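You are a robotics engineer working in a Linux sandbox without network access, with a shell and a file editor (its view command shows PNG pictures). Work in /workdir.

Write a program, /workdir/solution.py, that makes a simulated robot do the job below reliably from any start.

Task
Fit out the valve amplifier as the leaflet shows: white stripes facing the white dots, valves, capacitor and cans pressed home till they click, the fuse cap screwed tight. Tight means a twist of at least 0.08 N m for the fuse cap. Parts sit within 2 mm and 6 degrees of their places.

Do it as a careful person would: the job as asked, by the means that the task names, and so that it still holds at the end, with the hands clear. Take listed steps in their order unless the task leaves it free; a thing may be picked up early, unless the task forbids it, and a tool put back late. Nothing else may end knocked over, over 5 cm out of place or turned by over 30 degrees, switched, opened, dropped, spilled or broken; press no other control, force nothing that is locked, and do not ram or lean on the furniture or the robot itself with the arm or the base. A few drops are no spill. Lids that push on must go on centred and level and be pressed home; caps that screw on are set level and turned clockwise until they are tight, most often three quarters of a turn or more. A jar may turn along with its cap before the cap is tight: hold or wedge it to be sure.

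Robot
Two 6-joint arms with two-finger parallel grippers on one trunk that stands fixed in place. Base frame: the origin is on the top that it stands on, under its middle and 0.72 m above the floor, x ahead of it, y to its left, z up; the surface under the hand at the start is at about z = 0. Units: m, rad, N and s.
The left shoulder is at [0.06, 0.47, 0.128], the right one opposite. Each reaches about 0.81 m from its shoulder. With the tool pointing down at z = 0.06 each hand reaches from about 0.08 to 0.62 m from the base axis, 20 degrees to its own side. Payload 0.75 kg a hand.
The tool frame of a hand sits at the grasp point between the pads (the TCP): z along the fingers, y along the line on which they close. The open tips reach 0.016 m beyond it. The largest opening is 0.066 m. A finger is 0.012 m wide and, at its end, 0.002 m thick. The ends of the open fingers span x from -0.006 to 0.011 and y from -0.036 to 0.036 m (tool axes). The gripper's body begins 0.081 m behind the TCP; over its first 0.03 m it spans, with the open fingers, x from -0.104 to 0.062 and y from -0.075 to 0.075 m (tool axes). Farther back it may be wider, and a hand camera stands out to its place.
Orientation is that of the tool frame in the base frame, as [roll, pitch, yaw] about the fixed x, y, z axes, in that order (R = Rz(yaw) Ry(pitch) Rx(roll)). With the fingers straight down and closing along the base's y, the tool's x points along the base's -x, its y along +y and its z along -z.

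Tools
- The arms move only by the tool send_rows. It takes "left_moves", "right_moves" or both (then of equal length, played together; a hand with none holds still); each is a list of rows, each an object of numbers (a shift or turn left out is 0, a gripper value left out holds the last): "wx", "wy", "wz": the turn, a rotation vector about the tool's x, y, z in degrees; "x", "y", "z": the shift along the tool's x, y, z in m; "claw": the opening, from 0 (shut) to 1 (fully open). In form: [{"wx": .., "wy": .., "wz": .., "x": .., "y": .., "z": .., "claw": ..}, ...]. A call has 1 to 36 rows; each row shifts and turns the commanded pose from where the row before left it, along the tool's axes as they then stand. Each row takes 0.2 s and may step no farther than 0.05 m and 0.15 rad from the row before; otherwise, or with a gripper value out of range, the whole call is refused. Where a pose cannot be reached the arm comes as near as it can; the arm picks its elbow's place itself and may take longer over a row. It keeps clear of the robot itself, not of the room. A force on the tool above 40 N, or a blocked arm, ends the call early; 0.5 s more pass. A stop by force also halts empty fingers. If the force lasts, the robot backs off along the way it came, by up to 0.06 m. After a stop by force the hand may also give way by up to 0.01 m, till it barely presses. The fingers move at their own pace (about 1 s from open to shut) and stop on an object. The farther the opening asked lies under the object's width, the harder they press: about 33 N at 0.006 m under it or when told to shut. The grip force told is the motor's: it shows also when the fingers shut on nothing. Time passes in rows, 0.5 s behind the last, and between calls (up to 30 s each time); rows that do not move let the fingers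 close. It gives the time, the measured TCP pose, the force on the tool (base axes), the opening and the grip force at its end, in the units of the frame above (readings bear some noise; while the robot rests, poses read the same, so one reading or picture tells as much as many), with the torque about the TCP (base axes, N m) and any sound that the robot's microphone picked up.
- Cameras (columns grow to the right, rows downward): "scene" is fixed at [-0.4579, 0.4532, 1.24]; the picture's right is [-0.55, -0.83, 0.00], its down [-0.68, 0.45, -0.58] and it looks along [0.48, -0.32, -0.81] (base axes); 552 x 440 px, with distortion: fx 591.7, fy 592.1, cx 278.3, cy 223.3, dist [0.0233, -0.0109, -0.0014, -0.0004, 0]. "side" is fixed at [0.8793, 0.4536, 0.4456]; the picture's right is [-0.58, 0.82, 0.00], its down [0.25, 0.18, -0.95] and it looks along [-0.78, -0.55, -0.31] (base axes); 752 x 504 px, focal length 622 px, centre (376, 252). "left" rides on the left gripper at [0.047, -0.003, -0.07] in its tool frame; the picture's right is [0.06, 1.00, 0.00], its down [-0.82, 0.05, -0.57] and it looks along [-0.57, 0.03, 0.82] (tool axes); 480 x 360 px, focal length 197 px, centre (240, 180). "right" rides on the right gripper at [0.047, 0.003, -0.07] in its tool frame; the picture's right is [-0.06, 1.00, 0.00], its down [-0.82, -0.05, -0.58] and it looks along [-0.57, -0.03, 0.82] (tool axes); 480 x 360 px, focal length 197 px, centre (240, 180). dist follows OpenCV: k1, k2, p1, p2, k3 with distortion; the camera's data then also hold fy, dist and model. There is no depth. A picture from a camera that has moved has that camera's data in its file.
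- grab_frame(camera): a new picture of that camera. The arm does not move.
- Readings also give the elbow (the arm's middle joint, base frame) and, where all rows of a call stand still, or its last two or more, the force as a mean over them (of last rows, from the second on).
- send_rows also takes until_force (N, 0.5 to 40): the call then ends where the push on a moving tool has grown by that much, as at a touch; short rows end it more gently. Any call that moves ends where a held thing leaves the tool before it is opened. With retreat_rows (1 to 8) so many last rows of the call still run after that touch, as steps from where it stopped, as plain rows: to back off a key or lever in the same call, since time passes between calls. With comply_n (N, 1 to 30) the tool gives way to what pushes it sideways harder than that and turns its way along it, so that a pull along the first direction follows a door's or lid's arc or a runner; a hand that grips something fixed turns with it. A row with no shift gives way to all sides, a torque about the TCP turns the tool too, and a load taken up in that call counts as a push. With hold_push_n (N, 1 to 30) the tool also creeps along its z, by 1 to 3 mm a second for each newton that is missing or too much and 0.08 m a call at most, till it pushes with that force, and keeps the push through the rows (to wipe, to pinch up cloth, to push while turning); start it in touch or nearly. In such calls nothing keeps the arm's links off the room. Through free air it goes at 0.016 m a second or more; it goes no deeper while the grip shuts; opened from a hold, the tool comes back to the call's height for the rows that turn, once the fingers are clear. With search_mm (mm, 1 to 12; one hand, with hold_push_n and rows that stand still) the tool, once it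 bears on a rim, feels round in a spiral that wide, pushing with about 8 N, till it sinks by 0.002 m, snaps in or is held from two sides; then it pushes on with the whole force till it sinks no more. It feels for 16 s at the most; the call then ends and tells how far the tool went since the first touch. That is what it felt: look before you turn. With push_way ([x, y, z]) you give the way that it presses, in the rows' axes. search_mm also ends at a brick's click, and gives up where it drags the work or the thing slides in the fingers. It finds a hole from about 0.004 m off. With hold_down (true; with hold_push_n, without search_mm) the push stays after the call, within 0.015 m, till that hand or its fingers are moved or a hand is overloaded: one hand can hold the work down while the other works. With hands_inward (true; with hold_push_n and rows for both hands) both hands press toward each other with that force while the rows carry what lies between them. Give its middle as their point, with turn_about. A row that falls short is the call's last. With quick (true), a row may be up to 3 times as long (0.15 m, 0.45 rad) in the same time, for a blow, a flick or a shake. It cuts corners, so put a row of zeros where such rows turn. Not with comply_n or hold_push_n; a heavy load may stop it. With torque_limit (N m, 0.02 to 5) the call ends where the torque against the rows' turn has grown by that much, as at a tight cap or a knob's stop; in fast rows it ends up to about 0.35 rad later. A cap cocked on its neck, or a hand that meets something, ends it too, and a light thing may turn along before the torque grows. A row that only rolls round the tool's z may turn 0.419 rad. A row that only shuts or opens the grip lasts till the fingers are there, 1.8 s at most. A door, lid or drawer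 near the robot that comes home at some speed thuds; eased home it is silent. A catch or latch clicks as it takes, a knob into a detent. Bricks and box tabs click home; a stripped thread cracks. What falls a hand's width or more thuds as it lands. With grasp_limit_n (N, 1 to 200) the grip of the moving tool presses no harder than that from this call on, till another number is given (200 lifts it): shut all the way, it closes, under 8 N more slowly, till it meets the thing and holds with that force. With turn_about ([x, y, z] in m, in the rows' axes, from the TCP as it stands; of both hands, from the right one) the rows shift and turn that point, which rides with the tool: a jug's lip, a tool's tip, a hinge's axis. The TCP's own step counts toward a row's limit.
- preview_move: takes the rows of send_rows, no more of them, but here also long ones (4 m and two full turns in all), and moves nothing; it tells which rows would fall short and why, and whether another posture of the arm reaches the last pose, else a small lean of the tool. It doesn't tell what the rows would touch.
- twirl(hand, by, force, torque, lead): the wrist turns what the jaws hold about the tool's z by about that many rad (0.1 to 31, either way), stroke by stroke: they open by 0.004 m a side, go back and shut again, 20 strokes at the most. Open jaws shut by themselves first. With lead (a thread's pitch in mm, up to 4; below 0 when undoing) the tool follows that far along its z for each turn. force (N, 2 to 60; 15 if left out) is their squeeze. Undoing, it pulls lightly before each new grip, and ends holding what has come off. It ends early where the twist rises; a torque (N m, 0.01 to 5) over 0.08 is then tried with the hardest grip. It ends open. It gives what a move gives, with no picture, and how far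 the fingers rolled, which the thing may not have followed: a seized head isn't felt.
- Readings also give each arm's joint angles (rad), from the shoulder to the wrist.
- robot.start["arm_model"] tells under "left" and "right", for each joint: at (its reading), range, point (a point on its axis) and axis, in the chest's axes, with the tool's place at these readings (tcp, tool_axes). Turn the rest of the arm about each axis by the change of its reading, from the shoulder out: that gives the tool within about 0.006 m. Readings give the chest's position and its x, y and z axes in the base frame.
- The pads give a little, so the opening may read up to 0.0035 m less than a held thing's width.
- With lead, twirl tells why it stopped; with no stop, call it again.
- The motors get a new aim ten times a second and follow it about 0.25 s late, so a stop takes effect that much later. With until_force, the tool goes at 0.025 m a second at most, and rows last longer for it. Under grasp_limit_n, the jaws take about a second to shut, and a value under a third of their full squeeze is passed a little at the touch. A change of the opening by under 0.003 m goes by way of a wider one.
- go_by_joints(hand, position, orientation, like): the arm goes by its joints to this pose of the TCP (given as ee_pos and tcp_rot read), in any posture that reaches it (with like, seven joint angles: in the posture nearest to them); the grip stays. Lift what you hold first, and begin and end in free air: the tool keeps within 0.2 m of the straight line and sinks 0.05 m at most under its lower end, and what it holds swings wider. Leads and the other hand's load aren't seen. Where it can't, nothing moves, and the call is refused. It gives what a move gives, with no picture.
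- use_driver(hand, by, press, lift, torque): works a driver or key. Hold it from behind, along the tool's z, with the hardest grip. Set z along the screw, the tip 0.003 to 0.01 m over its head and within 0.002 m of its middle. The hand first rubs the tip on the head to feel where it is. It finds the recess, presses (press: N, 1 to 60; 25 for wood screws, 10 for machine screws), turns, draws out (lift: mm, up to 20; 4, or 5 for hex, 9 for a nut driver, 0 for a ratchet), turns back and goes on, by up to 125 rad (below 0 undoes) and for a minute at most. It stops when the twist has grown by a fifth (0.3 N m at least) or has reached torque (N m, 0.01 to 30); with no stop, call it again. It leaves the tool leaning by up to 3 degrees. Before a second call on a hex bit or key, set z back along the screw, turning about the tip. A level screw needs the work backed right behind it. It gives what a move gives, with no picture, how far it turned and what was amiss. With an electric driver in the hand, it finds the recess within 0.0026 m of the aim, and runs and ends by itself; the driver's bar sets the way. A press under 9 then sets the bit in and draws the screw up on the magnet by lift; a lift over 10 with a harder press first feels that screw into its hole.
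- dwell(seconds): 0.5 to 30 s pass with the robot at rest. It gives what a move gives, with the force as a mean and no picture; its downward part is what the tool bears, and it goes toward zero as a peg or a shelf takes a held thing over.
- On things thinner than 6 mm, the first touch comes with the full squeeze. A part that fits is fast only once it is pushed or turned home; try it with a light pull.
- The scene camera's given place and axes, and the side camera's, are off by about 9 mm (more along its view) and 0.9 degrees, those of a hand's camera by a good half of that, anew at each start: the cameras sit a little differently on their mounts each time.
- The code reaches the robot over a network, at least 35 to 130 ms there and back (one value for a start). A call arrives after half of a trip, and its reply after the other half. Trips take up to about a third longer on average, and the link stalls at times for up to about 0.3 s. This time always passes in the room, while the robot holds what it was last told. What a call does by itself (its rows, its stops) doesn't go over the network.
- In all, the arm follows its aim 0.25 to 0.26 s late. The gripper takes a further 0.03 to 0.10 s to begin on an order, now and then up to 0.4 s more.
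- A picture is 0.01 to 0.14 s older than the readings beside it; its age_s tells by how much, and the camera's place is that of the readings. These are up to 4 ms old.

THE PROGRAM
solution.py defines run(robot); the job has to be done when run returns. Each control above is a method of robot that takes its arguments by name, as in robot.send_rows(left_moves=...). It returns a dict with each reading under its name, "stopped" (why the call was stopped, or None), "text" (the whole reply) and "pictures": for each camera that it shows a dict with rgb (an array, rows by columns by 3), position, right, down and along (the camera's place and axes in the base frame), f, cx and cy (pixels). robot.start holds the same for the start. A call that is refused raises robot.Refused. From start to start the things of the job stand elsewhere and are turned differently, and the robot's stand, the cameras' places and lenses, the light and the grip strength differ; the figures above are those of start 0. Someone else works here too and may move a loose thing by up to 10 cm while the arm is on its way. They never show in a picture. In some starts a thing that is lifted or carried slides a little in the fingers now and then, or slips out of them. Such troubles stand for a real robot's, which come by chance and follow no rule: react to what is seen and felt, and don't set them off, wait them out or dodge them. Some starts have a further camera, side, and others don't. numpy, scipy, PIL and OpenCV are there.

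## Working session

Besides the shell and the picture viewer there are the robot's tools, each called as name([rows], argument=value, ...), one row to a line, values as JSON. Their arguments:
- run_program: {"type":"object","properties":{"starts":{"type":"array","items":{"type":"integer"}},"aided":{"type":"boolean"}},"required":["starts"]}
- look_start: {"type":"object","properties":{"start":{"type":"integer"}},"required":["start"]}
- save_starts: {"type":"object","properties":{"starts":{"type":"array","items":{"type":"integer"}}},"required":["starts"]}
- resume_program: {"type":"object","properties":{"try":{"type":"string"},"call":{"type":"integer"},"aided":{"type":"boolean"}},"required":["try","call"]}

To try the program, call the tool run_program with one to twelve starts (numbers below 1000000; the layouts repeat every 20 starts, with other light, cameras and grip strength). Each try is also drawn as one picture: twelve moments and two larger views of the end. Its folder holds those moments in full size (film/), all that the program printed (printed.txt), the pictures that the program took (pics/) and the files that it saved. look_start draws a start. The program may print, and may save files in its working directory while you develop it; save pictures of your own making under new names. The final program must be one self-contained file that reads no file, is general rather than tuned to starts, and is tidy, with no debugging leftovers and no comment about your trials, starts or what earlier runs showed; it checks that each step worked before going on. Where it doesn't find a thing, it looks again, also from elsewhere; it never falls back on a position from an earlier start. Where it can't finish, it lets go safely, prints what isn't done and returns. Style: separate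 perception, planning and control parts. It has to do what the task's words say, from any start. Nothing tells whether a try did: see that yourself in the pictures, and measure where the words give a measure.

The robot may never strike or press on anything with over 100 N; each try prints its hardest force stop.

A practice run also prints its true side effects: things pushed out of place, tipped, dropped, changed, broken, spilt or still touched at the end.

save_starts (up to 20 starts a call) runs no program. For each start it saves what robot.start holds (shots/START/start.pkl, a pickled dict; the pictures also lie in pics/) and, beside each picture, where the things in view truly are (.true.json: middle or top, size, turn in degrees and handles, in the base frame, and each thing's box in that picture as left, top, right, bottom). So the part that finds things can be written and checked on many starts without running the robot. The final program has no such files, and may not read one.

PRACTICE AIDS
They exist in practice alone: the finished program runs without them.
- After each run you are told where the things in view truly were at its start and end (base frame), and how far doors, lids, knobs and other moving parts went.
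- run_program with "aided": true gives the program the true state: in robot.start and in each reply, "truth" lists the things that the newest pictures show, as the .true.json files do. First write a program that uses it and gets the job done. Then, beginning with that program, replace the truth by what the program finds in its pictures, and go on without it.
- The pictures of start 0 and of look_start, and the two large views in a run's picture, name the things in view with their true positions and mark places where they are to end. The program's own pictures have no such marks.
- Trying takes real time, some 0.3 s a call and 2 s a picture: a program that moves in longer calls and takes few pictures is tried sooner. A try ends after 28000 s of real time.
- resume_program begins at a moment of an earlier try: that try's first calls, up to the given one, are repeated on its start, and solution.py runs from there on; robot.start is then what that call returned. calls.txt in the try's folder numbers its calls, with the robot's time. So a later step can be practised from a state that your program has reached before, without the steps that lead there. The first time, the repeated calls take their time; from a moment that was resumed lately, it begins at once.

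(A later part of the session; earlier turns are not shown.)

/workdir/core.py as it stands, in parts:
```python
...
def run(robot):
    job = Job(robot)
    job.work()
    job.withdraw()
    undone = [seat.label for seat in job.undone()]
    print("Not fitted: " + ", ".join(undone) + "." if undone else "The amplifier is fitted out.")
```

View /workdir/v/a.png

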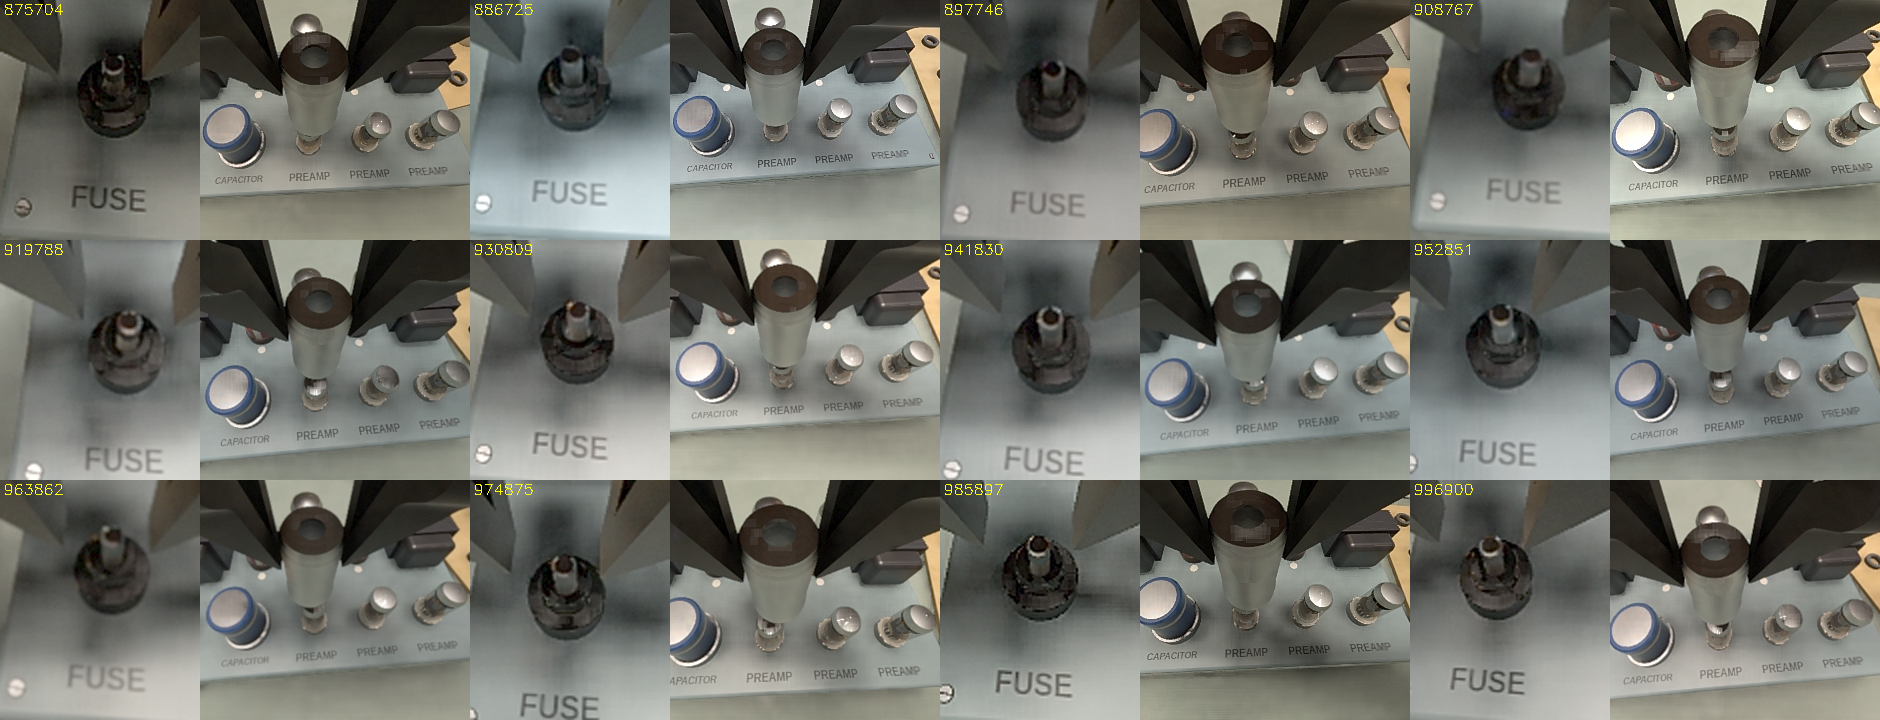

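View /workdir/v/b.png

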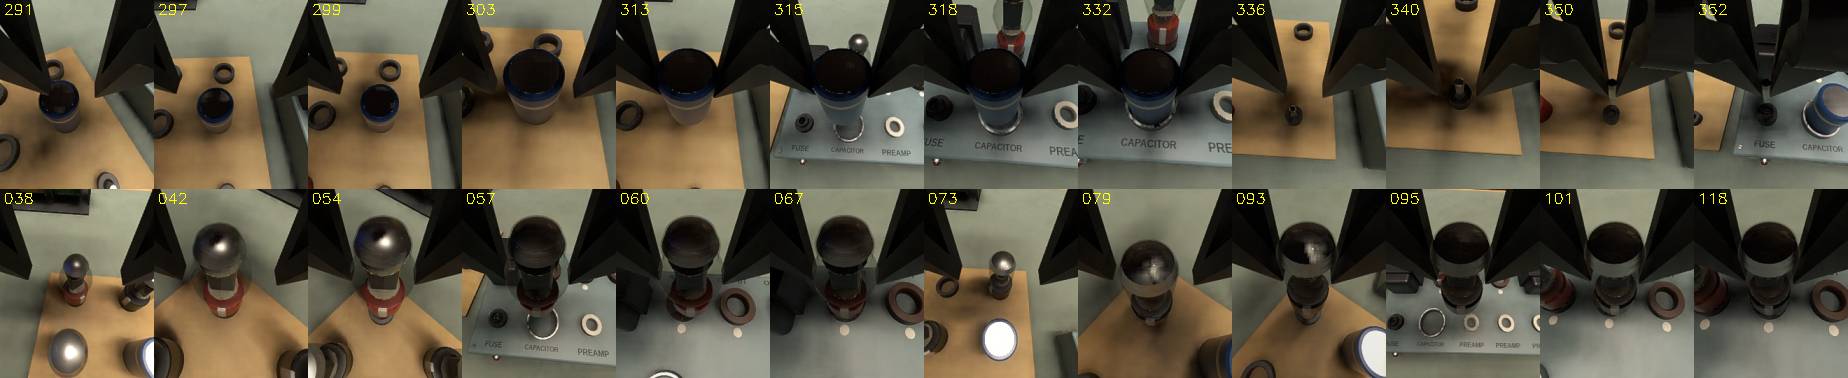

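```bash
cd /workdir; python3 - <<'E'
import glob,cv2,numpy as np
def strip(run,a,b):
    out=[]
    for f in sorted(glob.glob(f'runs/{run}/pics/*_left.png'))[a:b]:
        im=cv2.imread(f)[::-1,::-1][110:,100:380].copy(); im=cv2.resize(im,None,fx=.55,fy=.55,interpolation=cv2.INTER_AREA); cv2.putText(im,run[-6:]+' '+f[-12:-9],(3,14),0,0.45,(0,255,255),1); out.append(im)
    return np.hstack(out)
cv2.imwrite('v/b.png',np.vstack([strip('046_start754473',20,32),strip('046_start765494',-16,-4),strip('046_start787536',-32,-20)]))
E
cmp solution.py runs/050_start996900/solution.py && cmp solution.py core.py && echo "final file in place"
```

```text
final file in place
```

View /workdir/v/b.png

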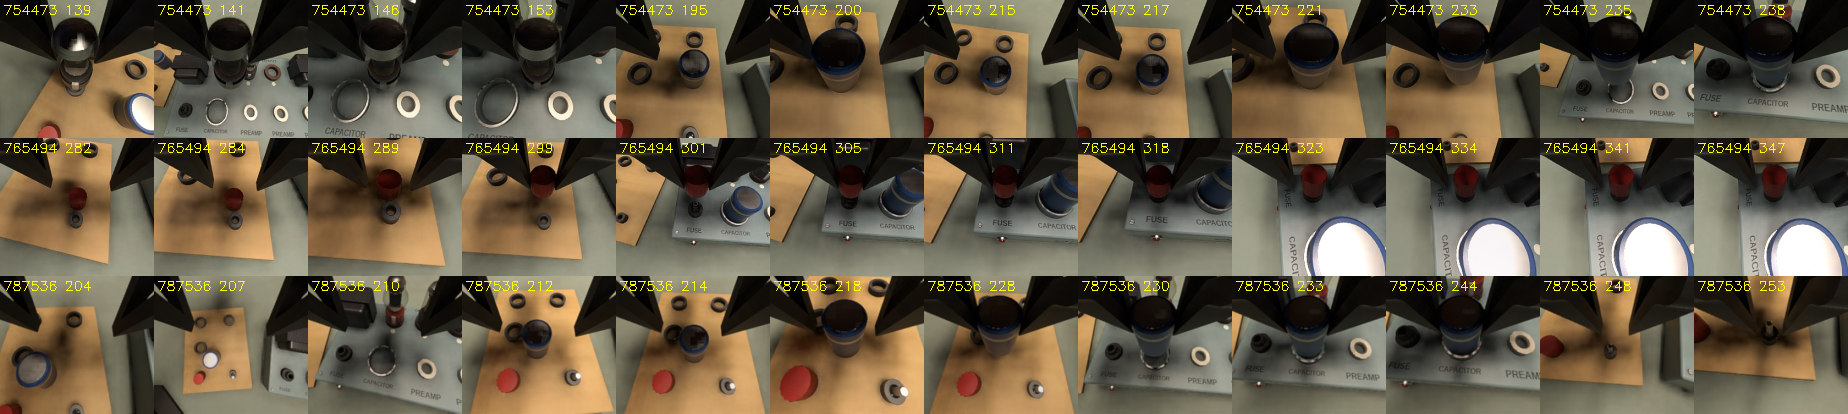

